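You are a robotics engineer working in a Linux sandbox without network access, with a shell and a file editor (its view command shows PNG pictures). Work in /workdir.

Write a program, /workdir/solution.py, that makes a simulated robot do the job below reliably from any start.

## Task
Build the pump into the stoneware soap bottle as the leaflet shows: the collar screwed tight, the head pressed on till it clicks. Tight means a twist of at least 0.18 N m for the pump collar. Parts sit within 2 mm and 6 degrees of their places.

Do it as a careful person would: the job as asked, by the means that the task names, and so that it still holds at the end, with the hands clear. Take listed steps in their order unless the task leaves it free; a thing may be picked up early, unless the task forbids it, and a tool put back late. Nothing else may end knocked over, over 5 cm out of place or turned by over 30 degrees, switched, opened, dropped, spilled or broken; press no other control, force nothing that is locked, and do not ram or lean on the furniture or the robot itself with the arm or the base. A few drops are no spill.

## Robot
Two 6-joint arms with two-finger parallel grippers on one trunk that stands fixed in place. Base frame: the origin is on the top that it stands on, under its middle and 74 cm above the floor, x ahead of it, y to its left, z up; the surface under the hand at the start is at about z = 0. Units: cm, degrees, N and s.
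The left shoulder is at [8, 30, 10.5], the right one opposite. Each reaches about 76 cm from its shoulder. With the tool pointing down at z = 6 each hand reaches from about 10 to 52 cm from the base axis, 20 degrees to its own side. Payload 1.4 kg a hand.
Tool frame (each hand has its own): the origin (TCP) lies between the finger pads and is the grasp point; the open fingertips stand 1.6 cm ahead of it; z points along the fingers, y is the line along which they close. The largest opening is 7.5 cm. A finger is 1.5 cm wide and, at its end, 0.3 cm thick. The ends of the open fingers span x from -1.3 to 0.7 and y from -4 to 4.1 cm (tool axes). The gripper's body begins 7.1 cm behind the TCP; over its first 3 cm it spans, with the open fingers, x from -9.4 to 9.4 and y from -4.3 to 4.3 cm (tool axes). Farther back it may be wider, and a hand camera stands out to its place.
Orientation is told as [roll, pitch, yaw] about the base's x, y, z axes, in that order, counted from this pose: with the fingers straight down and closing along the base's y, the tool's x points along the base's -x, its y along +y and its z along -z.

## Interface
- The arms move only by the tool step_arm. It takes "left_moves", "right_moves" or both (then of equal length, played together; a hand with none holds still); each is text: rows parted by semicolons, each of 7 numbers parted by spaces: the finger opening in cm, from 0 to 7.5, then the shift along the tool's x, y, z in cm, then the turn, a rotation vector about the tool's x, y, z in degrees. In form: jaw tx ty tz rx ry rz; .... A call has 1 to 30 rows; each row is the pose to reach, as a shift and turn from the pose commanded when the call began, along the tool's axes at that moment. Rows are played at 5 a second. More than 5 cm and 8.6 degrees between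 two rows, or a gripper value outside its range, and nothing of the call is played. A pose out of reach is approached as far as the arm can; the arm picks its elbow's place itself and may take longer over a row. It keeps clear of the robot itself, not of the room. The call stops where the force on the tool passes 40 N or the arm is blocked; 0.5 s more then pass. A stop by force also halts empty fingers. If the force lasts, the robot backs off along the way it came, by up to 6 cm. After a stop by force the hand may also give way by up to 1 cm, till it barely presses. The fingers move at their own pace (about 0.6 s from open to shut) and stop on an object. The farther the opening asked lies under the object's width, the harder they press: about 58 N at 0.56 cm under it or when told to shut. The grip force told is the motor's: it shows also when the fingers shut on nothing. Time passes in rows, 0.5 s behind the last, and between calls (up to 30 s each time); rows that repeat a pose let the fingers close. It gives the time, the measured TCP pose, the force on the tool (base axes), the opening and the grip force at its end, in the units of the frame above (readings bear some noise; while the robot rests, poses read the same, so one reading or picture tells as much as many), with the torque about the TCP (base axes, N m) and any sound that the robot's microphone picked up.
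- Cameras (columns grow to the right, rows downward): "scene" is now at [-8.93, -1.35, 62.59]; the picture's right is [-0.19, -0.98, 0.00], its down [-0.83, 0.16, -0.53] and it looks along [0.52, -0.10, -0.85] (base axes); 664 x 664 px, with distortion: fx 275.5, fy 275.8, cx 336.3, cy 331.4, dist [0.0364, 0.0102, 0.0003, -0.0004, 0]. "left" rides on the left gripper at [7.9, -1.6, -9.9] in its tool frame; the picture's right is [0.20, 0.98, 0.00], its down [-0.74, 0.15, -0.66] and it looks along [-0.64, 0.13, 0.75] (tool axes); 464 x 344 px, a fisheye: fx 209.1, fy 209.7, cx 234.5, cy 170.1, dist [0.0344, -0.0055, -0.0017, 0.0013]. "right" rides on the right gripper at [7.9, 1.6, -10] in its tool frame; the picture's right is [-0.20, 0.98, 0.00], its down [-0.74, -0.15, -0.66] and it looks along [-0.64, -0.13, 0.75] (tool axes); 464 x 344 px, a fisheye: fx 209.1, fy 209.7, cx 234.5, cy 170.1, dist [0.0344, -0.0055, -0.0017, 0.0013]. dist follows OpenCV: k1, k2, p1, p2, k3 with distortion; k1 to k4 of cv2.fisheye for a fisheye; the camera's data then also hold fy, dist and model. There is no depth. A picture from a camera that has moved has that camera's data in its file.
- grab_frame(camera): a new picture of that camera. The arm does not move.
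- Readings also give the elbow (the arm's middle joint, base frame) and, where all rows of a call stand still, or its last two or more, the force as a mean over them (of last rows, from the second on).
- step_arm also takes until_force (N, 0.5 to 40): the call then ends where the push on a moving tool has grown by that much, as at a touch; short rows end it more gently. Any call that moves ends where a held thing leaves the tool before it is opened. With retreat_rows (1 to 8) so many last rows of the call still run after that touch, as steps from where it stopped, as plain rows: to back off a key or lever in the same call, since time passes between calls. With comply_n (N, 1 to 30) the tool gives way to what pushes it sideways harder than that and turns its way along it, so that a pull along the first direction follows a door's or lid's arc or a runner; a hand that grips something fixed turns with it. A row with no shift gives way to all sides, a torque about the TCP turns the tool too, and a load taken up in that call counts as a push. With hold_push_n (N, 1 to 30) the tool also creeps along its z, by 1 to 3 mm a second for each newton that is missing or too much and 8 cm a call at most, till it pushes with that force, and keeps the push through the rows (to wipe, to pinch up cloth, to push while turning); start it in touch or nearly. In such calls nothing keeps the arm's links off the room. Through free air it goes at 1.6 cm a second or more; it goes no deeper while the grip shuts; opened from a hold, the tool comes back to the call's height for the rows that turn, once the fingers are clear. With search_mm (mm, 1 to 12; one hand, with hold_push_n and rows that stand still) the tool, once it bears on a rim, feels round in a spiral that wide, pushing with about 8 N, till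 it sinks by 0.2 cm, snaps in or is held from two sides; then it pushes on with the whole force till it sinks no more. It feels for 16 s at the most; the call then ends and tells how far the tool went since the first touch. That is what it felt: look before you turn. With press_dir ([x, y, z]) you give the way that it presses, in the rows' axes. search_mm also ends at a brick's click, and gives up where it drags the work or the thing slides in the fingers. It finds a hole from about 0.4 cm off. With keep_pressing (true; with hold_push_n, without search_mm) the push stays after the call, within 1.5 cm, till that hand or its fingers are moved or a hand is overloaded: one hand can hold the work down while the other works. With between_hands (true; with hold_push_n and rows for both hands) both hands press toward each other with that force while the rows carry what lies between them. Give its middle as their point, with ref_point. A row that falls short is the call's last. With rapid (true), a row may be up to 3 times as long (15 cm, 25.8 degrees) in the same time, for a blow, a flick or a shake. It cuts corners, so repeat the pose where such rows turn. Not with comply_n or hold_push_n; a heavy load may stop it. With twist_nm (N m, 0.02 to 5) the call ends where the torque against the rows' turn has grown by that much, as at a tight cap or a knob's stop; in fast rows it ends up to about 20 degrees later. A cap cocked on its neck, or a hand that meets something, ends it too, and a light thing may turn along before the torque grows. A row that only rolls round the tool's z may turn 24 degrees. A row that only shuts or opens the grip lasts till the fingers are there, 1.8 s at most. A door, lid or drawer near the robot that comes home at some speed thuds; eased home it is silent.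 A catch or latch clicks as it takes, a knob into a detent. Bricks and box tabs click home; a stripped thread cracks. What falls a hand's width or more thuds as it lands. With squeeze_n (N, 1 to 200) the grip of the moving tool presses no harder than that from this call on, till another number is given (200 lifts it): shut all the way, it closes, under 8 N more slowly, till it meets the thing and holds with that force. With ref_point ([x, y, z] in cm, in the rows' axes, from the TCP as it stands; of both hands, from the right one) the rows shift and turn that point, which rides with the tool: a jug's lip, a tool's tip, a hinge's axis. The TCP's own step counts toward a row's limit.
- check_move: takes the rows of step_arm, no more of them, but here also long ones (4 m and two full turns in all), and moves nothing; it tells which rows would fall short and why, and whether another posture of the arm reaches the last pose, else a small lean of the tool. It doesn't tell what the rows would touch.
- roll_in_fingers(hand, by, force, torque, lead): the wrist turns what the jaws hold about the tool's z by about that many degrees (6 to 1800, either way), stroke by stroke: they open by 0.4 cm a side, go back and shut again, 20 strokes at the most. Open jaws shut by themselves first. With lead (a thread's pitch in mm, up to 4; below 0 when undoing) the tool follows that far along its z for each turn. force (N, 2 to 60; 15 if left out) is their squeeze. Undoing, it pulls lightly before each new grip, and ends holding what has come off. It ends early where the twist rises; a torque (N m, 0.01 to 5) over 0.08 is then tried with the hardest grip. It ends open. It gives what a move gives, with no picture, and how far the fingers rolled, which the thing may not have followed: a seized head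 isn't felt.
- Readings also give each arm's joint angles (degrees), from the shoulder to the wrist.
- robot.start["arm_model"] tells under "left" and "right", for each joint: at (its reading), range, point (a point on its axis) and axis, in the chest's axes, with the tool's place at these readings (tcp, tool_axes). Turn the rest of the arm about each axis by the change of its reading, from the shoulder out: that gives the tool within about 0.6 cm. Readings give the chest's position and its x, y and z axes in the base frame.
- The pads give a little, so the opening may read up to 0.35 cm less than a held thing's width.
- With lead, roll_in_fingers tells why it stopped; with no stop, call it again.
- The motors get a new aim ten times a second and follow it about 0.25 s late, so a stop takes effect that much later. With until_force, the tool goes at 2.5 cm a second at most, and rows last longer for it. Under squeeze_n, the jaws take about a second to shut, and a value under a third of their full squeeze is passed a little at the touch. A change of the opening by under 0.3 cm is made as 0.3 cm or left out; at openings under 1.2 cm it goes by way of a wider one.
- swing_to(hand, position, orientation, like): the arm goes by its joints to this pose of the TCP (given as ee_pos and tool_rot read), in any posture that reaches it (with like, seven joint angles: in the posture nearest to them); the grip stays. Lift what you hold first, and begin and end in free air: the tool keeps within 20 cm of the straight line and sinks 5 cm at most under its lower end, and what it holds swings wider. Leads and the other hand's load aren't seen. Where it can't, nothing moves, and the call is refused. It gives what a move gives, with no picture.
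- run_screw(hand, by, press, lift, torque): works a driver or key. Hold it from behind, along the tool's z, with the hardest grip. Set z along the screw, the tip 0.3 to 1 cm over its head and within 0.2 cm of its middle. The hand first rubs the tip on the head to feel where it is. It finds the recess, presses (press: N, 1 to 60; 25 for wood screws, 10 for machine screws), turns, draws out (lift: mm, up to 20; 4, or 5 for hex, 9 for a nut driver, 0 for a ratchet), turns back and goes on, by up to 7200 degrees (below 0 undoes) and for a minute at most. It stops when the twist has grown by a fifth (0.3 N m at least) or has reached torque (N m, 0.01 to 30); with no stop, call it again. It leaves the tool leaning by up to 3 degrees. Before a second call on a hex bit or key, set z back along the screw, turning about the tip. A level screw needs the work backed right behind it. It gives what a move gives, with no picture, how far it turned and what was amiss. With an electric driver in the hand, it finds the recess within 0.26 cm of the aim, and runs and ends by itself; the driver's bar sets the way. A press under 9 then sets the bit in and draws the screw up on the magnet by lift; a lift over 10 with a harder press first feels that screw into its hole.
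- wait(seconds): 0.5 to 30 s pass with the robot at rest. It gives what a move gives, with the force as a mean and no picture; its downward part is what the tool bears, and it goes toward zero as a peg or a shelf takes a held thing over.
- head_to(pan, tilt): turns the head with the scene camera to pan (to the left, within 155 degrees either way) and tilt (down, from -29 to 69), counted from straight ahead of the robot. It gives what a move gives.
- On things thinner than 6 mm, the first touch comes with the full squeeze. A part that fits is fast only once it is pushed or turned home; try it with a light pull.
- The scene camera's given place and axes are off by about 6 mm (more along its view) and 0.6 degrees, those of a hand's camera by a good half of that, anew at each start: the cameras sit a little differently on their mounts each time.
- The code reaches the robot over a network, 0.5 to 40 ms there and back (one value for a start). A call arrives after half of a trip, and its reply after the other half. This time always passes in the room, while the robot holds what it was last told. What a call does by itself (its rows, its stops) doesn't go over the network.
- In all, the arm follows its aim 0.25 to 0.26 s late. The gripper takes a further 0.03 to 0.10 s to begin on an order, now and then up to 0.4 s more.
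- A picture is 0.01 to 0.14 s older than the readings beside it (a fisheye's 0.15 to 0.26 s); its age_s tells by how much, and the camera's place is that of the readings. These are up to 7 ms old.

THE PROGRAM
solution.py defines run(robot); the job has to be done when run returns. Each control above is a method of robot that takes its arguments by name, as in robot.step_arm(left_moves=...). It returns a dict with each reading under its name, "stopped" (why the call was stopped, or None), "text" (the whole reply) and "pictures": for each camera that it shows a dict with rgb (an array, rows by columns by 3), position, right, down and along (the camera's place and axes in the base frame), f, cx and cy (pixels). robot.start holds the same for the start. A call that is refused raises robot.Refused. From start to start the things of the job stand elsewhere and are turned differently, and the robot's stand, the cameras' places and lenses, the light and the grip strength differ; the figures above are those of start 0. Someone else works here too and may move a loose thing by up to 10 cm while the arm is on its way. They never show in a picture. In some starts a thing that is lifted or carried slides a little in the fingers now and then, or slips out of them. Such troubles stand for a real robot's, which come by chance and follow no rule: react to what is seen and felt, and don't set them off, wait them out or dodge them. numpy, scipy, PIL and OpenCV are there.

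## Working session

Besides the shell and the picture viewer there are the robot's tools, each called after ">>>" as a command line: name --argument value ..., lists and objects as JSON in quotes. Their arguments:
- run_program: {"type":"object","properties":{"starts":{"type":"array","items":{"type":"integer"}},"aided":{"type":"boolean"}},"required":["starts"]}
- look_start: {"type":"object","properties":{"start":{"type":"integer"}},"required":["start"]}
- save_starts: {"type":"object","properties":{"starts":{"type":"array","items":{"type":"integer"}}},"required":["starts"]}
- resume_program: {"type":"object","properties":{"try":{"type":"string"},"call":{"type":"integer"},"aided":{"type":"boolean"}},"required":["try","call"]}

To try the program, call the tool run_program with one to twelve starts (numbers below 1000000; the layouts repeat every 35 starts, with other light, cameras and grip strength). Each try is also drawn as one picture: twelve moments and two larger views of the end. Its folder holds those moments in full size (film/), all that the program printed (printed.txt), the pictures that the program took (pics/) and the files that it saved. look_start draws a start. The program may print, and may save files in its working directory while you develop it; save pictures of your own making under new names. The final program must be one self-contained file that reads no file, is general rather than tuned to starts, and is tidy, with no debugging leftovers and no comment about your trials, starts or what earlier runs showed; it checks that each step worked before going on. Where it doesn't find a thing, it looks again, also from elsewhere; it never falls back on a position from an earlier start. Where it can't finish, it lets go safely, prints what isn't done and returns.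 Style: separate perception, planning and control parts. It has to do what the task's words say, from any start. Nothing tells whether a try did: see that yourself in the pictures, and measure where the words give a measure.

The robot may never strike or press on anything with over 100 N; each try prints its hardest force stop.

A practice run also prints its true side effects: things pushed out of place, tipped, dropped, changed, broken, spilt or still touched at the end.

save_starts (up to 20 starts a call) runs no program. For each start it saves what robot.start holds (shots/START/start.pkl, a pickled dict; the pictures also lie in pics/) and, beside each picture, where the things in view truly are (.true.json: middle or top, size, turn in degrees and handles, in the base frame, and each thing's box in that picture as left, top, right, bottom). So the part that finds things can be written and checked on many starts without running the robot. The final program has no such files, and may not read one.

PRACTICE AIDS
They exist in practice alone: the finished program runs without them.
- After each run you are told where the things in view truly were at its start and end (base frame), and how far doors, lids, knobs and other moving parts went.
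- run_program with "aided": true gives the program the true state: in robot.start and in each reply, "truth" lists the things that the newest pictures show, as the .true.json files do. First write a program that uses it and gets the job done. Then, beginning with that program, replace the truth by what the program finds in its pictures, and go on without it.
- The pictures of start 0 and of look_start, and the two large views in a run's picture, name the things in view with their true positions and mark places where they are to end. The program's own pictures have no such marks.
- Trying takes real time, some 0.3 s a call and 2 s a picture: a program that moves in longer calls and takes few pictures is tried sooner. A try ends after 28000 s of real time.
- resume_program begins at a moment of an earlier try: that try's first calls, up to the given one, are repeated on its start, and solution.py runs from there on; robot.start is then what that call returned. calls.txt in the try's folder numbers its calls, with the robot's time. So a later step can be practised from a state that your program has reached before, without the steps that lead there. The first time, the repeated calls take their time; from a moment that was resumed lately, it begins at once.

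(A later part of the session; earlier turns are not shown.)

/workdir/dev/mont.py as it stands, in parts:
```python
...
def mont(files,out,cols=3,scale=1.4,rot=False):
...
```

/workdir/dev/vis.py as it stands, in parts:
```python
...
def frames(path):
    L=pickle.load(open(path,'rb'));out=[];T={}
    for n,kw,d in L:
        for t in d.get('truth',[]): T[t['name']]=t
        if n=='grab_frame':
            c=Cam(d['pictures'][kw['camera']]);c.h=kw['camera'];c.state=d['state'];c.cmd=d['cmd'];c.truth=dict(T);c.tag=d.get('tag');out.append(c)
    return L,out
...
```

```bash
cd /workdir && ls -la && ls dev src tmp runs && cat src/10_geometry.py
```

```text
total 48
drwxr-xr-x  9 agent agent 4096 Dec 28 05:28 .
drwxr-xr-x 22 root  root  4096 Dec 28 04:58 ..
drwxr-xr-x  2 agent agent 4096 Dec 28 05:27 dev
drwxr-xr-x  2 agent agent 4096 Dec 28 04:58 pics
drwxr-xr-x 12 agent agent 4096 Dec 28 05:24 runs
drwxr-xr-x 42 agent agent 4096 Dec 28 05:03 shots
-rw-r--r--  1 agent agent 8700 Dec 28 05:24 solution.py
drwxr-xr-x  2 agent agent 4096 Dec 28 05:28 src
drwxr-xr-x  3 agent agent 4096 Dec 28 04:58 start0
drwxr-xr-x  2 agent agent 4096 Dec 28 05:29 tmp
dev:
e2.py
e3.py
e4.py
e5.py
kin.py
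loc.py
mont.py
vis.py
xlib.py

runs:
003_start0
004_start12
005_start13
006_start12
006_start25
006_start31
007_start31
008_start31
009_start25
009_start31

src:
10_geometry.py

tmp:
a.png
b.png
edges.pkl
k1.py
k2.py
m1.py
poses.pkl
v1.py
v2.py
v3.py
v4.py
v5.py
v6.py
v7.py
v8.py
import cv2
import numpy as np

# ======================================================================================
# GEOMETRY: rigid poses (4 x 4 matrices) and the kinematics of the arms
# ======================================================================================

RAD = np.pi / 180
UP = np.array([0.0, 0.0, 1.0])
SIDE = {"left": 1, "right": -1}
OTHER = {"left": "right", "right": "left"}


def unit(v):
    v = np.asarray(v, float)
    return v / (np.linalg.norm(v, axis=-1, keepdims=True) + 1e-12)


def rot(vector):
    """Rotation matrix of a rotation vector in degrees."""
    return cv2.Rodrigues(np.asarray(vector, float) * RAD)[0]


def rotvec(matrix):
    """Rotation vector, in degrees, of a rotation matrix."""
    m = matrix
    v = np.array([m[2, 1] - m[1, 2], m[0, 2] - m[2, 0], m[1, 0] - m[0, 1]]) / 2
    sine, cosine = np.linalg.norm(v), (np.trace(m[:3, :3]) - 1) / 2
    if sine < 1e-6 and cosine < 0:
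        return cv2.Rodrigues(np.ascontiguousarray(m[:3, :3]))[0].ravel() / RAD
    return v * np.arctan2(sine, cosine) / max(sine, 1e-12) / RAD


def rot_x(angle):
    c, s = np.cos(angle * RAD), np.sin(angle * RAD)
    return np.array([[1, 0, 0], [0, c, -s], [0, s, c]])


def rot_y(angle):
    c, s = np.cos(angle * RAD), np.sin(angle * RAD)
    return np.array([[c, 0, s], [0, 1, 0], [-s, 0, c]])


def rot_z(angle):
    c, s = np.cos(angle * RAD), np.sin(angle * RAD)
    return np.array([[c, -s, 0], [s, c, 0], [0, 0, 1]])


def angle_between(a, b):
    return np.arccos(np.clip(unit(a) @ unit(b), -1, 1)) / RAD


def rot_between(a, b):
    """The smallest rotation that takes direction a to direction b."""
    axis = np.cross(a, b)
    if np.linalg.norm(axis) < 1e-9:
        axis = np.cross(a, [0.6, 0.8, 0.0] if abs(unit(a)[2]) > 0.5 else UP)
    return rot(unit(axis) * angle_between(a, b))


def heading(v):
    return np.arctan2(v[1], v[0]) / RAD


def wrap(angle):
    return (angle + 180) % 360 - 180


def pose(position=(0, 0, 0), rotation=None):
    t = np.eye(4)
    t[:3, 3] = position
    if rotation is not None:
        t[:3, :3] = rotation
    return t


def inverse(t):
    return pose(-t[:3, :3].T @ t[:3, 3], t[:3, :3].T)


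def apply(t, points):
    return np.asarray(points, float) @ t[:3, :3].T + t[:3, 3]


def shifted(t, shift):
    return pose(t[:3, 3] + shift, t[:3, :3])


def turned(t, rotation, about):
    return pose(about + rotation @ (t[:3, 3] - about), rotation @ t[:3, :3])


def moved(t, twist):
    """t shifted by twist[:3] and turned about its own origin by twist[3:], in base axes."""
    return pose(t[:3, 3] + twist[:3], rot(twist[3:]) @ t[:3, :3])


def difference(a, b):
    """The twist that moves pose b to pose a."""
    return np.r_[a[:3, 3] - b[:3, 3], rotvec(a[:3, :3] @ b[:3, :3].T)]


def twists_about(axes, points, origin):
    """Twists at origin (as columns) of turns by one degree about these lines."""
    return np.hstack([np.cross(axes, origin - points) * RAD, axes]).T


JOINT_LOW = np.array([-148.0, -88, -88, -88, -88, -118])
JOINT_HIGH = np.array([148.0, 118, 85, 88, 88, 118])
TOOL_DOWN = np.diag([-1.0, 1.0, -1.0])
FLANGE_TO_TOOL = np.array([[0.0, 0, 1], [0, 1, 0], [-1, 0, 0]])
UPPER_ARM, FOREARM, WRIST = 26.4, np.array([24.5, 0, 6.0]), 7.4
WRIST_TO_TCP = np.array([4.4, 0, 16.63])


def shoulder(hand):
    return np.array([6.0, 30.0 * SIDE[hand], 10.5])


def chain(hand, q):
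    """Points on the joints' axes, those axes, and the tool's pose."""
    r0 = rot_z(q[0])
    r1, r2, r3 = (r0 @ rot_y(a) for a in np.cumsum(q[1:4]))
    r4 = r3 @ rot_z(q[4])
    tool = r4 @ rot_x(q[5]) @ FLANGE_TO_TOOL
    points = shoulder(hand) + np.cumsum(
        [np.zeros(3), r0[:, 0] * 2, r1[:, 2] * UPPER_ARM, r2 @ FOREARM, r3[:, 0] * WRIST, np.zeros(3)], axis=0)
    axes = np.array([UP, r0[:, 1], r0[:, 1], r0[:, 1], r3[:, 2], r4[:, 0]])
    return points, axes, pose(points[5] + tool @ WRIST_TO_TCP, tool)


def forward(hand, q):
    return chain(hand, q)[2]


def backward(hand, t):
    """Joint angles of a tool pose (elbow up), or None beyond the arm's length."""
    wrist = t[:3, 3] - t[:3, :3] @ WRIST_TO_TCP - shoulder(hand)
    yaw = heading(wrist)
    m = rot_z(-yaw) @ t[:3, :3] @ FLANGE_TO_TOOL.T
    pitch = np.arctan2(-m[2, 0], m[0, 0])
    out = np.hypot(wrist[0], wrist[1]) - 2 - WRIST * np.cos(pitch)
    up = wrist[2] + WRIST * np.sin(pitch)
    fore = np.hypot(FOREARM[0], FOREARM[2])
    cosine = (out ** 2 + up ** 2 - UPPER_ARM ** 2 - fore ** 2) / (2 * UPPER_ARM * fore)
    if abs(cosine) > 1:
        return None
    bend = np.arccos(cosine)
    lift = np.arctan2(out, up) - np.arctan2(fore * np.sin(bend), UPPER_ARM + fore * cosine)
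    elbow = bend - np.arctan2(FOREARM[0], FOREARM[2])
    return np.array([yaw * RAD, lift, elbow, pitch - lift - elbow, np.arcsin(np.clip(m[1, 0], -1, 1)),
                     np.arctan2(-m[1, 2], m[1, 1])]) / RAD


def joint_margin(q):
    return -99.0 if q is None else min((q - JOINT_LOW).min(), (JOINT_HIGH - q).min())


def tool_axes(azimuth, lean):
    """Tool pointing down with its back (-x) towards azimuth; a positive lean swings the
    fingers that way and the camera under the hand, a negative one the camera over it."""
    return rot_z(azimuth) @ rot_y(-lean) @ TOOL_DOWN
```

```bash
cd /workdir && cat dev/xlib.py && cat dev/vis.py && cat dev/loc.py && cat tmp/v8.py
```

```text
import cv2, pickle, time, os
class X:
    def __init__(s,robot):
        s.r=robot; s.last=robot.start; s.log=[('start',{},dict(robot.start))]
        s.jaw={h:s.last[h+'_finger_gap'] for h in SIDE}
        s.cmd={h:s.pose(h) for h in SIDE}
        s.truth={t['name']:t for t in robot.start.get('truth',[])}
    def call(s,name,**kw):
        d=getattr(s.r,name)(**kw)
        o={k:v for k,v in d.items() if k!='pictures'}
        if name=='grab_frame': o['pictures']={c:dict(p) for c,p in d['pictures'].items()}; o['state']={k:v for k,v in s.last.items() if k!='pictures'}
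        o['cmd']=dict(s.cmd)
        s.log.append((name,kw,o))
        if 'left_ee_pos' in d: s.last=d
        for t in d.get('truth',[]): s.truth[t['name']]=t
        return d
    def pose(s,h): return np.array(s.last[h+'_ee_pos'],float),rpy2R(s.last[h+'_tool_rot'])
    def q(s,h): return ik(h,*s.pose(h))
    def qc(s,h): return ik(h,*s.cmd[h])
    def play(s,h,poses,jaw=None,**kw):
        if jaw is not None: s.jaw[h]=jaw
        for i in range(0,len(poses),30):
            p0,Ra=s.cmd[h]
            rows=';'.join(' '.join('%.4f'%v for v in [s.jaw[h],*(Ra.T@(p-p0)),*lg(Ra.T@R)]) for p,R in poses[i:i+30])
            s.cmd[h]=poses[i:i+30][-1]
            d=s.call('step_arm',**{h+'_moves':rows},**kw)
            if d['stopped'] or 'out of reach' in d['text']:
                print('STOP',d['stopped'],[l for l in d['text'].split('\n') if 'reach' in l]); s.cmd[h]=s.pose(h); break
        return d
    def jpath(s,h,q0,q1,step=3.,ang=7.):
        n=1
        while True:
            ps=[fk(h,q0+(q1-q0)*k/n) for k in range(n+1)]
            if all(np.linalg.norm(a[0]-b[0])<=step and np.linalg.norm(lg(a[1].T@b[1]))<=ang for a,b in zip(ps,ps[1:])): return ps[1:]
            n+=1
    def jmove(s,h,q,**kw): return s.play(h,s.jpath(h,s.qc(h),q),**kw)
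    def lin(s,h,p,R,step=3.,ang=7.,**kw):
        p0,Ra=s.cmd[h]; p=np.array(p,float); w=lg(Ra.T@R)
        n=max(1,int(np.ceil(max(np.linalg.norm(p-p0)/step,np.linalg.norm(w)/ang))))
        return s.play(h,[(p0+(p-p0)*k/n,Ra@rv(w*k/n)) for k in range(1,n+1)],**kw)
    def pic(s,c,wait=False):
        return s.call('grab_frame',camera=c)
    def save(s,name='log.pkl'): pickle.dump(s.log,open(name,'wb'))
np.set_printoptions(precision=2,suppress=True,linewidth=200)
GP=np.array([[0,4,1.,.8],[0,-4,1.,.8],[0,0,1.,.8],[-2,5,-4,2.],[-2,-5,-4,2.],[-6,5,-6,1.5],[-6,-5,-6,1.5],[0,4,-7,1.5],[0,-4,-7,1.5],[-8.5,4,-7,1.5],[-8.5,-4,-7,1.5],[-4.4,0,-9,4],[8.3,0,-10.5,2.],[3,0,-11,2],[-4.4,0,-15,4]])
def free(x,h,q,mg=2.):
    if margin(q)<3: return False
    p,R=fk(h,q); P=p+GP[:,:3]@R.T; r=GP[:,3]+mg
    if (P[:,2]-r<x.floor).any(): return False
    b=np.array(x.truth['stoneware bottle']['centre'])
    d=np.hypot(np.maximum(np.linalg.norm(P[:,:2]-b[:2],axis=1)-2.9,0),np.maximum(P[:,2]-11.6,0))
    if (d<r).any(): return False
    L=x.truth['soap pump leaflet']; a=np.radians(L['yaw']); n=np.array([-np.sin(a),np.cos(a)])
    v=(P[:,:2]-L['centre'][:2])@n+9.65
    if (v-P[:,2]*.4+r>0).any(): return False
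    if (np.linalg.norm(P[:,:2],axis=1)<r+7).any(): return False
    if x.floor<4:
        O=[(t['centre'],max(t['size'])*.6) for n,t in x.truth.items() if n.startswith(('pump','neck','valve'))]
        B=x.truth['blue work board']; O.append((B['centre']+Rz(B['yaw'])@[-13.5,7,.6],3))
        for c,s in O:
            if (np.linalg.norm(P-c,axis=1)<r+s).any(): return False
    o='left' if h=='right' else 'right'
    if apart(h,q,o,x.qc(o))<2.5: return False
    return True
def pfree(x,h,q0,q1,mg=1.): return all(free(x,h,q0+(q1-q0)*t,mg) for t in np.linspace(0.05,1,20))
def route(x,h,q,rng):
    q0=x.qc(h)
    if pfree(x,h,q0,q): return [q]
    for i in range(600):
        m=q0+(q-q0)*rng.uniform()+rng.normal(size=6)*12+[0,-15,-10,0,0,0]
        if pfree(x,h,q0,m) and pfree(x,h,m,q): return [m,q]
def go(x,h,q,rng,fix=0):
    r=route(x,h,q,rng)
    if r is None: return False
    ps=[];q0=x.qc(h)
    for m in r: ps+=x.jpath(h,q0,m);q0=m
    x.play(h,ps+[ps[-1]]*3)
    for i in range(fix):
        qc=x.qc(h)+np.clip(q-x.q(h),-2,2); x.play(h,[fk(h,qc)]*3)
    return True
def home(h): return ik(h,np.array([28,33.*SIDE[h],18]),tool_R(0,20))
def gpts(h,q):
    p,R=fk(h,q); P,A,_,_=chain(h,q)
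    return np.vstack([p+GP[:,:3]@R.T,np.linspace(P[2],P[3],6),P[4],P[4]+A[4]*5]),np.r_[GP[:,3],[4.5]*8]
def apart(h,q,o,qo):
    a,ra=gpts(h,q);b,rb=gpts(o,qo); return (np.linalg.norm(a[:,None]-b,axis=2)-ra[:,None]-rb).min()
def find_view(x,h,cam,target,rng,off=28,extra=lambda q:True,n=3000,mg=1.5):
    best=None; d=(target-cam)/np.linalg.norm(target-cam)
    for i in range(n):
        a=rng.uniform(0,off);b=rng.uniform(-25,25); u=Ry(b)@Rx(a)@[0,0,1.]
        u=MOUNT[h][1]@u
        R=rv(d*rng.uniform(-180,180))@Rot.align_vectors([d],[u])[0].as_matrix()
        q=ik(h,cam-R@MOUNT[h][0],R)
        if q is None or margin(q)<3: continue
        cost=np.abs(q-x.qc(h)).sum()+abs(a-15)*3+abs(b)*3
        if (best is None or cost<best[0]) and free(x,h,q,mg) and extra(q): best=cost,q
    return None if best is None else best[1]
import sys,pickle,cv2
sys.path.insert(0,'/workdir/dev')
from kin import *
from mont import mont
from scipy.ndimage import map_coordinates
from scipy.optimize import least_squares
np.set_printoptions(precision=2,suppress=True,linewidth=200)
class Cam:
    def __init__(s,p):
        s.rgb=p['rgb'];s.t=np.array(p['position'],float);R=np.stack([p['right'],p['down'],p['along']],1);s.R=Rot.from_matrix(R).as_matrix()
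        s.f=np.array([p['f'],p['fy']]);s.c=np.array([p['cx'],p['cy']]);s.k=np.array(p['dist']);s.fish=p['model']=='fisheye'
    def pc(s,X):
        r=np.hypot(X[...,0],X[...,1])+1e-12;k=s.k
        if s.fish:
            t=np.arctan2(r,X[...,2]);t2=t*t; td=t*(1+t2*(k[0]+t2*(k[1]+t2*(k[2]+t2*k[3]))))
            return X[...,:2]*(td/r)[...,None]*s.f+s.c
        x,y=X[...,0]/X[...,2],X[...,1]/X[...,2];r2=x*x+y*y;g=1+r2*(k[0]+r2*(k[1]+r2*k[4]))
        return np.stack([x*g+2*k[2]*x*y+k[3]*(r2+2*x*x),y*g+k[2]*(r2+2*y*y)+2*k[3]*x*y],-1)*s.f+s.c
    def proj(s,X,t=None,R=None): return s.pc((np.asarray(X,float)-(s.t if t is None else t))@(s.R if R is None else R))
    def rayc(s,uv):
        m=(np.asarray(uv,float)-s.c)/s.f;k=s.k
        if s.fish:
            td=np.linalg.norm(m,axis=-1)+1e-12;t=td.copy()
            for i in range(8): t2=t*t;t=td/(1+t2*(k[0]+t2*(k[1]+t2*(k[2]+t2*k[3]))))
            return np.concatenate([m*(np.sin(t)/td)[...,None],np.cos(t)[...,None]],-1)
        v=np.concatenate([m,np.ones(m.shape[:-1]+(1,))],-1)
        for i in range(12): v[...,:2]+=m-(s.pc(v)-s.c)/s.f
        return v/np.linalg.norm(v,axis=-1,keepdims=True)
    def ray(s,uv): return s.rayc(uv)@s.R.T
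    def onz(s,uv,z): d=s.ray(uv); return s.t+d*((z-s.t[2])/d[...,2])[...,None]
def frames(path):
    L=pickle.load(open(path,'rb'));out=[];T={}
    for n,kw,d in L:
        for t in d.get('truth',[]): T[t['name']]=t
        if n=='grab_frame':
            c=Cam(d['pictures'][kw['camera']]);c.h=kw['camera'];c.state=d['state'];c.cmd=d['cmd'];c.truth=dict(T);c.tag=d.get('tag');out.append(c)
    return L,out
def circle(c,r,n=48): a=np.linspace(0,2*np.pi,n,endpoint=False); return np.array(c)+r*np.stack([np.cos(a),np.sin(a),0*a],1)
def seg(a,b,n): return np.linspace(a,b,n)
def draw(im,uv,s,col=(0,255,0)):
    for u in uv:
        if np.abs(u).max()<5000: cv2.circle(im,tuple(np.round(((u+.5)*s-.5)*16).astype(int)),10,col,-1,cv2.LINE_AA,4)
def big(c,s): return cv2.resize(c.rgb[...,::-1],None,fx=s,fy=s,interpolation=cv2.INTER_CUBIC)
def rect(c,tgt,half,px=400,up=(0,0,1.),pose=None,plane=None):
    t,R=pose if pose is not None else (c.t,c.R)
    d=np.array(tgt)-t;d/=np.linalg.norm(d)
    if plane is None:
        r=np.cross(d,up);r/=np.linalg.norm(r);u=np.cross(r,d)
    else: r,u=plane
    s=(np.arange(px)+.5)/px*2-1
    P=tgt+half*(s[None,:,None]*r-s[:,None,None]*u)
    uv=c.proj(P,t,R).astype(np.float32)
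    return cv2.remap(np.ascontiguousarray(c.rgb[...,::-1]),uv[...,0],uv[...,1],cv2.INTER_CUBIC)
from vis import *
def finger_mask(c):
    g=c.rgb.astype(np.float32); m=(g.max(2)<70)
    return m
def board_pts(t,B,Rb,step=0.7):
    tb=(t-B)@Rb; P=[];Tn=[]
    for n,d,hl in[((1,0),20,14),((-1,0),20,14),((0,1),14,20),((0,-1),14,20)]:
        n=np.array([*n,0.]);tg=np.array([-n[1],n[0],0]); z=0 if tb@n>d else 1.2
        s=np.arange(-hl+.8,hl-.7,step)
        P.append(n*d+s[:,None]*tg+[0,0,z]);Tn.append(np.tile(tg,(len(s),1)))
    return np.vstack(P)@Rb.T+B,np.vstack(Tn)@Rb.T
def prof(img,uv,n,s,spread=(-1,0,1)):
    tg=np.stack([-n[:,1],n[:,0]],1); out=0
    for k in spread:
        p=(uv[:,None]+n[:,None]*s[None,:,None]+tg[:,None]*k).astype(np.float32)
        out=out+cv2.remap(img,p[...,0],p[...,1],cv2.INTER_LINEAR,borderMode=cv2.BORDER_CONSTANT)
    return out/len(spread)
def find_edges(c,t,R,B,Rb,rng,gamma=1.0):
    P,Tn=board_pts(t,B,Rb); uv=c.proj(P,t,R); tg=c.proj(P+Tn*.05,t,R)-uv; tg/=np.linalg.norm(tg,axis=1)[:,None]
    n=np.stack([-tg[:,1],tg[:,0]],1)
    ok=(uv[:,0]>4)&(uv[:,0]<c.rgb.shape[1]-5)&(uv[:,1]>4)&(uv[:,1]<c.rgb.shape[0]-5)
    if c.fish: ok&=np.linalg.norm(uv-c.c,axis=1)<228
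    P,uv,n=P[ok],uv[ok],n[ok]
    s=np.arange(-rng-5,rng+5.01,.5); pr=prof(c.rgb.astype(np.float32),uv,n,s)
    ch=np.log(pr[...,2]+8)-np.log(pr[...,0]+8)
    inn=ch[:,4:-16];out=ch[:,16:-4]
    sc=np.minimum(inn-c.thr-.08,c.thr-.08-out); sc=np.where(sc>0,inn-out,0)
    i=sc.argmax(1); ok=sc.max(1)>0; res=[];keep=[]
    for k in np.where(ok)[0]:
        w=pr[k,i[k]+2:i[k]+19]**gamma; a,b=w[:3].mean(0),w[-3:].mean(0)
        if min(a.max(),b.max())<45**gamma: continue
        # two-colour mixture with free shading
        co=np.linalg.lstsq(np.stack([a,b],1),w.T,rcond=None)[0]; f=co[1]/np.maximum(co.sum(0),1e-3)
        j=np.where((f[:-1]<.5)&(f[1:]>=.5))[0]
        if len(j)!=1: continue
        j=j[0]; res.append(s[i[k]+2+j]+.5*(.5-f[j])/(f[j+1]-f[j]));keep.append(k)
    keep=np.array(keep,int)
    return P[keep],uv[keep]+n[keep]*np.array(res)[:,None],n[keep]
def localize(c,B,Rb,gamma=1.0):
    c.thr=-0.1; x=np.zeros(6)
    def pose(x): return c.t+x[:3],rv(x[3:])@c.R
    for rng,sc in[(30,4),(15,2),(6,1),(3,.4),(3,.3)]:
        P,uv,n=find_edges(c,*pose(x),B,Rb,rng,gamma)
        if len(P)<15: return None
        f=lambda x:np.r_[((c.proj(P,*pose(x))-uv)*n).sum(1),x[:3]/3*sc,x[3:]/6*sc]
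        r=least_squares(f,x,loss='cauchy',f_scale=sc);x=r.x
    c.edges=P,uv,n; c.pose=pose(x); e=r.fun[:-6]; c.rms=1.48*np.median(abs(e)); c.x=x
    c.cov=np.linalg.inv(r.jac.T@r.jac)*.3**2
    return x
import pickle
exec(open('src/10_geometry.py').read())
np.set_printoptions(precision=2,suppress=True,linewidth=200)
MT={'left':pose([7.91,-1.64,-10.0],rot([-34.36,-27.96,74.69])),'right':pose([7.88,1.63,-9.92],rot([-29.50,-36.24,96.81]))}
out=pickle.load(open('tmp/edges.pkl','rb'))
def grav(h,q):
    P,A,T=chain(h,q)
    ms=[(1.47,(P[1]+P[2])/2,1),(0.98,(P[2]+P[3])/2,2),(0.47,(P[3]+P[4])/2,3),(.4,P[4],4),(.7,apply(T,[-3.5,0,-9.]),5)]
    return np.array([sum(np.cross((c-P[j])/100,[0,0,-9.81*m])@A[j] for m,c,k in ms if k>=j) for j in range(6)])
def terms(r,use,src):
    q=r[src]; g=r['g']; M=[np.eye(6)];sg=[[1,1.5,1.5,3,3,2]]
    if 'g' in use: M.append(np.diag(g));sg.append([.3]*3+[1]*3)
    if 'b' in use: M.append(np.diag(np.tanh((q-r['qc'])/.2)));sg.append([.3]*6)
    if 'G' in use: M.append(np.diag(np.tanh(g/.1)*[0,0,0,1,1,1]));sg.append([.3]*6)
    if 's' in use: M.append(np.diag(q/90));sg.append([1]*6)
    if 'c' in use: M+=[np.diag(np.sin(q*RAD)),np.diag(np.cos(q*RAD))];sg+=[[.5]*6]*2
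    return np.hstack(M),np.ravel(sg)
def cam(r,x,M,src):
    h=r['h'];P,A,T=chain(h,r[src]+M@x[12:]); Bs=pose(shoulder(h)+x[:3],rot(x[3:6]))@pose(-shoulder(h))
    T=Bs@T;P=apply(Bs,P);A=A@Bs[:3,:3].T;R=T[:3,:3]
    C=T@pose(MT[h][:3,3]+x[6:9],rot(x[9:12])@MT[h][:3,:3]); Jq=twists_about(A,P,C[:3,3])
    J=np.zeros((6,len(x)));J[:3,:3]=np.eye(3);J[:,3:6]=twists_about(np.eye(3),P[:1],C[:3,3]);J[:3,6:9]=R;J[3:,9:12]=R;J[:,12:]=Jq@M
    return C,J,Jq
def meas(r,geo):
    # linearised edge residuals (px) about r['T'], and derivative by geometry
    Pb=r['Pb'];C=r['T'];X=apply(r['B'],Pb);d=X-C[:3,3];dist=np.linalg.norm(d,axis=1);n=r['pl']@C[:3,:3].T
    isu=abs(abs(Pb[:,0])-20)<.01; o=np.where(isu[:,None],[1,0,0],[0,1,0])*np.sign(Pb)@r['B'][:3,:3].T; top=Pb[:,2]>.5
    zz=np.where(top,1,-1)[:,None]*UP
    n*=np.sign((n*(o+zz)).sum(1))[:,None]
    k=209/dist; e=(n*d).sum(1)*k; J=np.hstack([-n,-np.cross(d,n)*RAD])*k[:,None]
    no=(n*o).sum(1);nz=(n*zz).sum(1)
    G=np.stack([(1-no-nz)*k*top,(1-no-nz)*k*~top,no*k*isu,no*k*~isu,nz*k*~top,top*1.,~top*1.],1)
    return e,J,G
def fit(use,src,sq,geo_free=True,verbose=False):
    sets=[[r for r in rows if r['h']==h] for rows in out.values() for h in SIDE]
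    for rs in sets:
        for r in rs:
            if 'g' not in r: r['g']=grav(r['h'],r['qe']); r['m']=meas(r,None)
            r['M'],sg=terms(r,use,src)
    sg=np.r_[[1]*6,[.3]*3,[.3]*3,sg];n=len(sg);N=n*6+7
    x=np.zeros(N);S=np.r_[np.tile(sg,6),[.3 if geo_free else 1e-4]*7]
    for it in range(5):
        H=np.diag(1/S**2);g=-x/S**2;cost=(x**2/S**2).sum();ld=0;E=[];chi=[]
        for i,rs in enumerate(sets):
            xi=x[i*n:i*n+n];idx=np.r_[i*n:i*n+n,N-7:N]
            for r in rs:
                C,J,Jq=cam(r,xi,r['M'],src); e,Je,G=r['m']; res=e+Je@difference(C,r['T'])+G@x[-7:]
                Q=Jq@Jq.T*sq**2+np.diag([.01]*3+[.02]*3)**2; V=Je@Q@Je.T+np.eye(len(e))*.3**2; W=np.linalg.inv(V)
                A=np.hstack([Je@J,G]); c=res@W@res; dl=-Q@Je.T@W@res; c6=dl@np.linalg.solve(Q,dl); w=1/(1+c6/20)
                H[np.ix_(idx,idx)]+=w*A.T@W@A;g[idx]-=w*A.T@W@res; cost+=c-c6+20*np.log(1+c6/20);ld+=np.linalg.slogdet(V)[1];E.append(dl);chi.append(c6)
        x+=np.linalg.solve(H,g)
    E=np.array(E)
    print(use,src,sq,'nll %.0f'%(cost+ld+np.linalg.slogdet(H*S*S[:,None])[1]),'chi %.1f'%np.median(chi),1.48*np.median(abs(E),0),'geo',x[-7:])
    if verbose: print(x[:-7].reshape(6,-1))
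fit('gbG','qe',.1,False)
for src in('qe','qp'): fit('gbG',src,.1)
for use in('','b','bG','gb','gbGs','gbGc'): fit(use,'qp',.1)
for sq in(.05,.07,.14): fit('gbG','qp',sq,verbose=sq==.07)
```

View /workdir/start0/pics/000_scene.png

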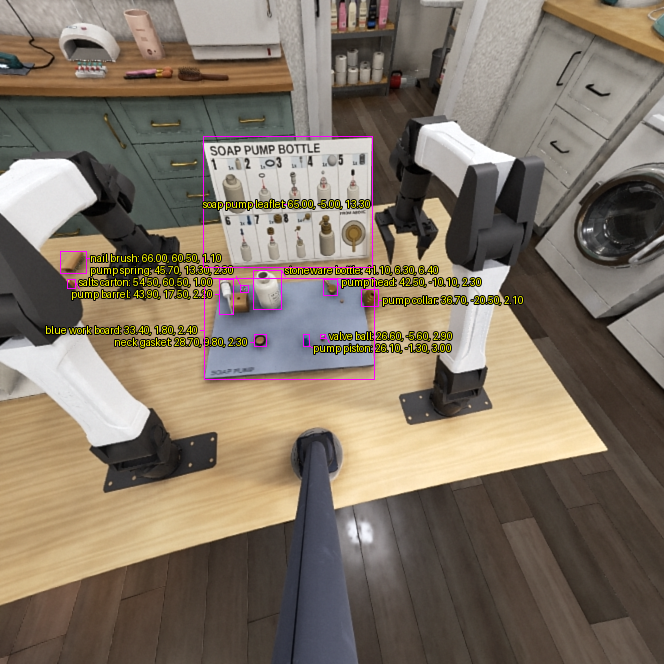

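```bash
cd /workdir && cat dev/kin.py dev/mont.py dev/e5.py && cat shots/0/pics/*scene.true.json | python3 -c "
import json,sys
d=json.load(sys.stdin)
for t in (d if isinstance(d,list) else d.get('things',d)): print(t)
" && ls runs/009_start31 runs/009_start31/pics | head -60
```

```text
import numpy as np
from scipy.spatial.transform import Rotation as Rot
D=np.pi/180
R0=np.diag([-1.,1,-1])
RT=np.array([[0,0,1.],[0,1,0],[-1,0,0]])
SIDE={'left':1,'right':-1}
LO=np.array([-148,-88,-88,-88,-88,-118.]);HI=np.array([148,118,85,88,88,118.])
def rpy2R(r): return Rot.from_euler('xyz',r,degrees=True).as_matrix()@R0
def R2rpy(R): return Rot.from_matrix(R@R0).as_euler('xyz',degrees=True)
def rv(v): return Rot.from_rotvec(np.radians(v)).as_matrix()
def lg(R): return np.degrees(Rot.from_matrix(R).as_rotvec())
def Rx(a): c,s=np.cos(a*D),np.sin(a*D); return np.array([[1,0,0],[0,c,-s],[0,s,c]])
def Ry(a): c,s=np.cos(a*D),np.sin(a*D); return np.array([[c,0,s],[0,1,0],[-s,0,c]])
def Rz(a): c,s=np.cos(a*D),np.sin(a*D); return np.array([[c,-s,0],[s,c,0],[0,0,1]])
def chain(h,q):
    P=[np.array([6,30.*SIDE[h],6.4])];A=[np.array([0,0,1.])]
    R=Rz(q[0]); P.append(P[0]+R@[2,0,4.1]);A.append(R[:,1])
    R=R@Ry(q[1]); P.append(P[1]+R@[0,0,26.4]);A.append(R[:,1])
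    R=R@Ry(q[2]); P.append(P[2]+R@[24.5,0,6]);A.append(R[:,1])
    R=R@Ry(q[3]); P.append(P[3]+R@[7.4,0,0]);A.append(R[:,2])
    R=R@Rz(q[4]); P.append(P[4]);A.append(R[:,0])
    R=R@Rx(q[5])
    return np.array(P),np.array(A),P[4]+R@[16.63,0,-4.4],R@RT
def fk(h,q): return chain(h,q)[2:]
def ik(h,p,R):
    W=p-R@[4.4,0,16.63]-[6,30.*SIDE[h],10.5]
    q0=np.arctan2(W[1],W[0])/D
    M=Rz(-q0)@R@RT.T
    q4=np.arcsin(np.clip(M[1,0],-1,1))/D; pit=np.arctan2(-M[2,0],M[0,0])/D; q5=np.arctan2(-M[1,2],M[1,1])/D
    r=np.hypot(W[0],W[1])-2-7.4*np.cos(pit*D); z=W[2]+7.4*np.sin(pit*D)
    L1,L2=26.4,np.hypot(24.5,6); d2=r*r+z*z
    c=(d2-L1*L1-L2*L2)/(2*L1*L2)
    if abs(c)>1: return None
    e=np.arccos(c); q1=(np.arctan2(r,z)-np.arctan2(L2*np.sin(e),L1+L2*c))/D
    q2=e/D-90+np.arctan2(6,24.5)/D
    return np.array([q0,q1,q2,pit-q1-q2,q4,q5])
def margin(q): return -99 if q is None else min((q-LO).min(),(HI-q).min())
def readq(h,d):
    a=d[h+'_joint angles'];s=-SIDE[h]
    return np.array([s*a[0],a[1],a[3]-90,a[4],-s*(a[5]-90),s*a[6]])
def tool_R(az,inc,flip=0):
    """tool z leans by inc towards azimuth az; flip=0 camera below/behind, 1 camera on top"""
    return Rz(az)@Ry(-inc)@R0@Rz(180*flip)
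MOUNT={h:(np.array([7.9,-1.63*SIDE[h],-10.0]),None) for h in SIDE}
def _m(h):
    s=SIDE[h]; r=np.array([0.2035*s,0.979,0]);r/=np.linalg.norm(r); a=np.array([-0.6425,0.1335*s,0.7547]);a-=r*(a@r);a/=np.linalg.norm(a)
    return MOUNT[h][0],np.stack([r,np.cross(a,r),a],1)
MOUNT={h:_m(h) for h in SIDE}
import sys,cv2,numpy as np
def mont(files,out,cols=3,scale=1.4,rot=False):
    ims=[]
    for f in files:
        im=cv2.imread(f) if isinstance(f,str) else f
        if rot: im=im[::-1,::-1]
        im=cv2.resize(im,None,fx=scale,fy=scale,interpolation=cv2.INTER_CUBIC)
        if isinstance(f,str): cv2.putText(im,f.split('/')[-1][:-4],(5,18),0,0.6,(0,255,255),2)
        ims.append(im)
    H=max(i.shape[0] for i in ims); W=max(i.shape[1] for i in ims)
    ims=[np.pad(i,((0,H-i.shape[0]),(0,W-i.shape[1]),(0,0))) for i in ims]
    while len(ims)%cols: ims.append(np.zeros_like(ims[0]))
    cv2.imwrite(out,np.vstack([np.hstack(ims[i:i+cols]) for i in range(0,len(ims),cols)]))
if __name__=='__main__':
    mont(sys.argv[4:],sys.argv[1],int(sys.argv[2]),float(sys.argv[3]))
def run(robot):
    x=X(robot); x.floor=1.2; rng=np.random.default_rng(1)
    for h in SIDE: x.jmove(h,home(h))
    x.pic('scene')
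    T=dict(x.truth); B=T['blue work board']
    tg=[(n,np.array(t['centre'])) for n,t in T.items() if n.startswith(('pump','neck','valve'))]
    tg.append(('neck',np.array(T['stoneware bottle']['centre'])+[0,0,4.5]))
    tg.append(('bottle',np.array(T['stoneware bottle']['centre'])))
    for h in SIDE:
      for n,c in tg:
        if (c[1]>0)!=(h=='left'): continue
        for el,d in[(12,8),(22,8),(45,8),(80,10)]:
            if n=='bottle': d+=8
            if n=='neck': el-=12
            for k in range(14):
                az=np.degrees(np.arctan2(30*SIDE[h]-c[1],6-c[0]))+rng.uniform(-110,110)
                cam=c+(d+k*.35)*(Rz(az)@Ry(-el)@[1,0,0])
                q=find_view(x,h,cam,c,rng,off=38,n=250,mg=1.6)
                if q is None: continue
                if not go(x,h,q,rng,1):
                    go(x,h,home(h),rng)
                    if not go(x,h,q,rng,1): continue
                x.pic(h); x.log[-1][2]['tag']=(n,el,c); print(n,el,k); break
      go(x,h,home(h),rng)
    x.save()
{'name': 'stoneware bottle', 'centre': [41.1, 6.3, 6.4], 'size': [5.8, 5.8, 10.4], 'yaw': -39.0, 'tilt': 0, 'foot_top_z': [1.2, 11.6], 'box': [253, 270, 281, 309]}
{'name': 'neck gasket', 'centre': [28.7, 9.8, 2.3], 'size': [2.9, 2.9, 0.3], 'yaw': -96.0, 'tilt': 0, 'foot_top_z': [2.1, 2.4], 'box': [254, 334, 266, 346]}
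{'name': 'pump barrel', 'centre': [43.9, 17.5, 2.2], 'size': [2.9, 2.9, 10.8], 'yaw': 100.0, 'tilt': 84, 'foot_top_z': [0.3, 4.2], 'box': [219, 279, 233, 314]}
{'name': 'valve ball', 'centre': [26.6, -5.6, 2.9], 'size': [1.2, 1.2, 1.2], 'yaw': -96.0, 'tilt': 0, 'foot_top_z': [2.3, 3.5], 'box': [320, 334, 325, 338]}
{'name': 'pump spring', 'centre': [45.7, 13.3, 2.3], 'size': [1.4, 1.5, 2.2], 'yaw': 62.0, 'tilt': 0, 'foot_top_z': [1.2, 3.4], 'box': [240, 285, 248, 292]}
{'name': 'pump piston', 'centre': [26.1, -1.3, 3.0], 'size': [1.5, 1.5, 3.6], 'yaw': -115.0, 'tilt': 0, 'foot_top_z': [1.2, 4.8], 'box': [303, 334, 309, 346]}
{'name': 'pump collar', 'centre': [36.7, -20.5, 2.1], 'size': [3.7, 3.7, 2.9], 'yaw': -13.0, 'tilt': 22, 'foot_top_z': [-0.1, 4.2], 'box': [361, 289, 378, 306]}
{'name': 'pump head', 'centre': [42.5, -10.1, 2.3], 'size': [2.6, 5.7, 2.2], 'yaw': 113.0, 'tilt': 0, 'foot_top_z': [1.2, 3.4], 'box': [323, 279, 337, 295]}
{'name': 'blue work board', 'centre': [33.4, 1.8, 2.4], 'size': [40.0, 28.0, 4.8], 'yaw': -96.0, 'tilt': 0, 'foot_top_z': [0.0, 4.8], 'box': [204, 278, 374, 379]}
{'name': 'soap pump leaflet', 'centre': [65.0, -5.0, 13.3], 'size': [42.0, 19.3, 26.5], 'yaw': -95.0, 'tilt': 0, 'foot_top_z': [0.0, 26.5], 'box': [203, 136, 372, 267]}
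{'name': 'salts carton', 'centre': [54.5, 60.5, 1.0], 'size': [7.0, 4.0, 2.0], 'yaw': -175.0, 'tilt': 0, 'foot_top_z': [0.0, 2.0], 'box': [67, 279, 75, 288]}
{'name': 'nail brush', 'centre': [66.0, 60.5, 1.1], 'size': [7.0, 3.0, 2.1], 'yaw': 170.0, 'tilt': 0, 'foot_top_z': [0.0, 2.1], 'box': [60, 251, 86, 273]}
{'name': 'lavender soap', 'centre': [54.0, 68.5, 1.1], 'size': [7.2, 4.4, 2.1], 'yaw': 175.0, 'tilt': 0, 'foot_top_z': [0.0, 2.1]}
runs/009_start31:
calls.txt
film
film.png
log.pkl
pics
printed.txt
solution.py

runs/009_start31/pics:
000_left.json
000_left.png
000_right.json
000_right.png
000_scene.json
000_scene.png
003_scene.json
003_scene.png
007_left.json
007_left.png
010_left.json
010_left.png
014_left.json
014_left.png
018_left.json
018_left.png
023_left.json
023_left.png
027_left.json
027_left.png
031_left.json
031_left.png
036_right.json
036_right.png
039_right.json
039_right.png
043_right.json
043_right.png
047_right.json
047_right.png
051_right.json
051_right.png
054_right.json
054_right.png
058_right.json
058_right.png
063_right.json
063_right.png
067_right.json
067_right.png
071_right.json
071_right.png
075_right.json
075_right.png
079_right.json
079_right.png
083_right.json
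083_right.png
086_right.json
086_right.png
```

```bash
cd /workdir && cat > tmp/c1.py <<'E'
import sys; sys.path.insert(0,'dev')
from vis import *
ims=[]
for run in ('009_start31','009_start25'):
    L,F=frames(f'runs/{run}/log.pkl')
    for c in F:
        if c.tag: print(run,c.h,c.tag[0],c.tag[1],np.linalg.norm(c.t-c.tag[2]).round(1))
    mont([cv2.putText(c.rgb[...,::-1].copy(),f'{i} {c.tag[0]}',(5,18),0,.6,(0,255,255),2) for i,c in enumerate(F) if c.tag][:20],f'tmp/{run}.png',4,1.0)
E
python3 tmp/c1.py
```

```text
009_start31 left neck gasket 12 9.0
009_start31 left neck gasket 22 7.9
009_start31 left neck gasket 45 7.9
009_start31 left neck gasket 80 12.1
009_start31 left pump spring 22 11.5
009_start31 left pump spring 45 8.9
009_start31 left pump spring 80 13.4
009_start31 right valve ball 12 8.3
009_start31 right valve ball 22 8.0
009_start31 right valve ball 45 7.9
009_start31 right valve ball 80 11.8
009_start31 right pump piston 12 8.4
009_start31 right pump piston 22 7.9
009_start31 right pump piston 45 8.3
009_start31 right pump piston 80 11.3
009_start31 right pump collar 12 8.0
009_start31 right pump collar 22 8.0
009_start31 right pump collar 45 7.9
009_start31 right pump collar 80 11.6
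009_start31 right pump head 22 8.2
009_start31 right pump head 45 18.8
009_start31 right pump head 80 13.3
009_start31 right neck 0 8.1
009_start31 right neck 10 7.9
009_start31 right neck 33 8.0
009_start31 right neck 68 10.0
009_start31 right bottle 12 15.9
009_start31 right bottle 22 15.9
009_start31 right bottle 45 15.8
009_start31 right bottle 80 18.2
009_start25 left neck gasket 12 11.0
009_start25 left neck gasket 22 8.9
009_start25 left neck gasket 45 10.4
009_start25 left neck gasket 80 13.5
009_start25 left pump piston 12 8.6
009_start25 left pump piston 22 10.0
009_start25 left pump piston 45 9.8
009_start25 left pump piston 80 11.7
009_start25 left pump collar 12 10.0
009_start25 left pump collar 45 9.6
009_start25 left pump collar 80 12.8
009_start25 left neck 0 8.2
009_start25 left neck 10 7.9
009_start25 left neck 33 8.0
009_start25 left neck 68 9.9
009_start25 left bottle 12 16.0
009_start25 left bottle 22 15.9
009_start25 left bottle 45 16.0
009_start25 left bottle 80 18.2
009_start25 right valve ball 12 11.3
009_start25 right valve ball 22 7.8
009_start25 right valve ball 45 7.9
009_start25 right valve ball 80 12.0
009_start25 right pump spring 12 10.5
009_start25 right pump spring 22 8.3
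009_start25 right pump spring 45 8.0
009_start25 right pump spring 80 13.9
009_start25 right pump head 22 8.5
009_start25 right pump head 45 8.3
009_start25 right pump head 80 13.0
```

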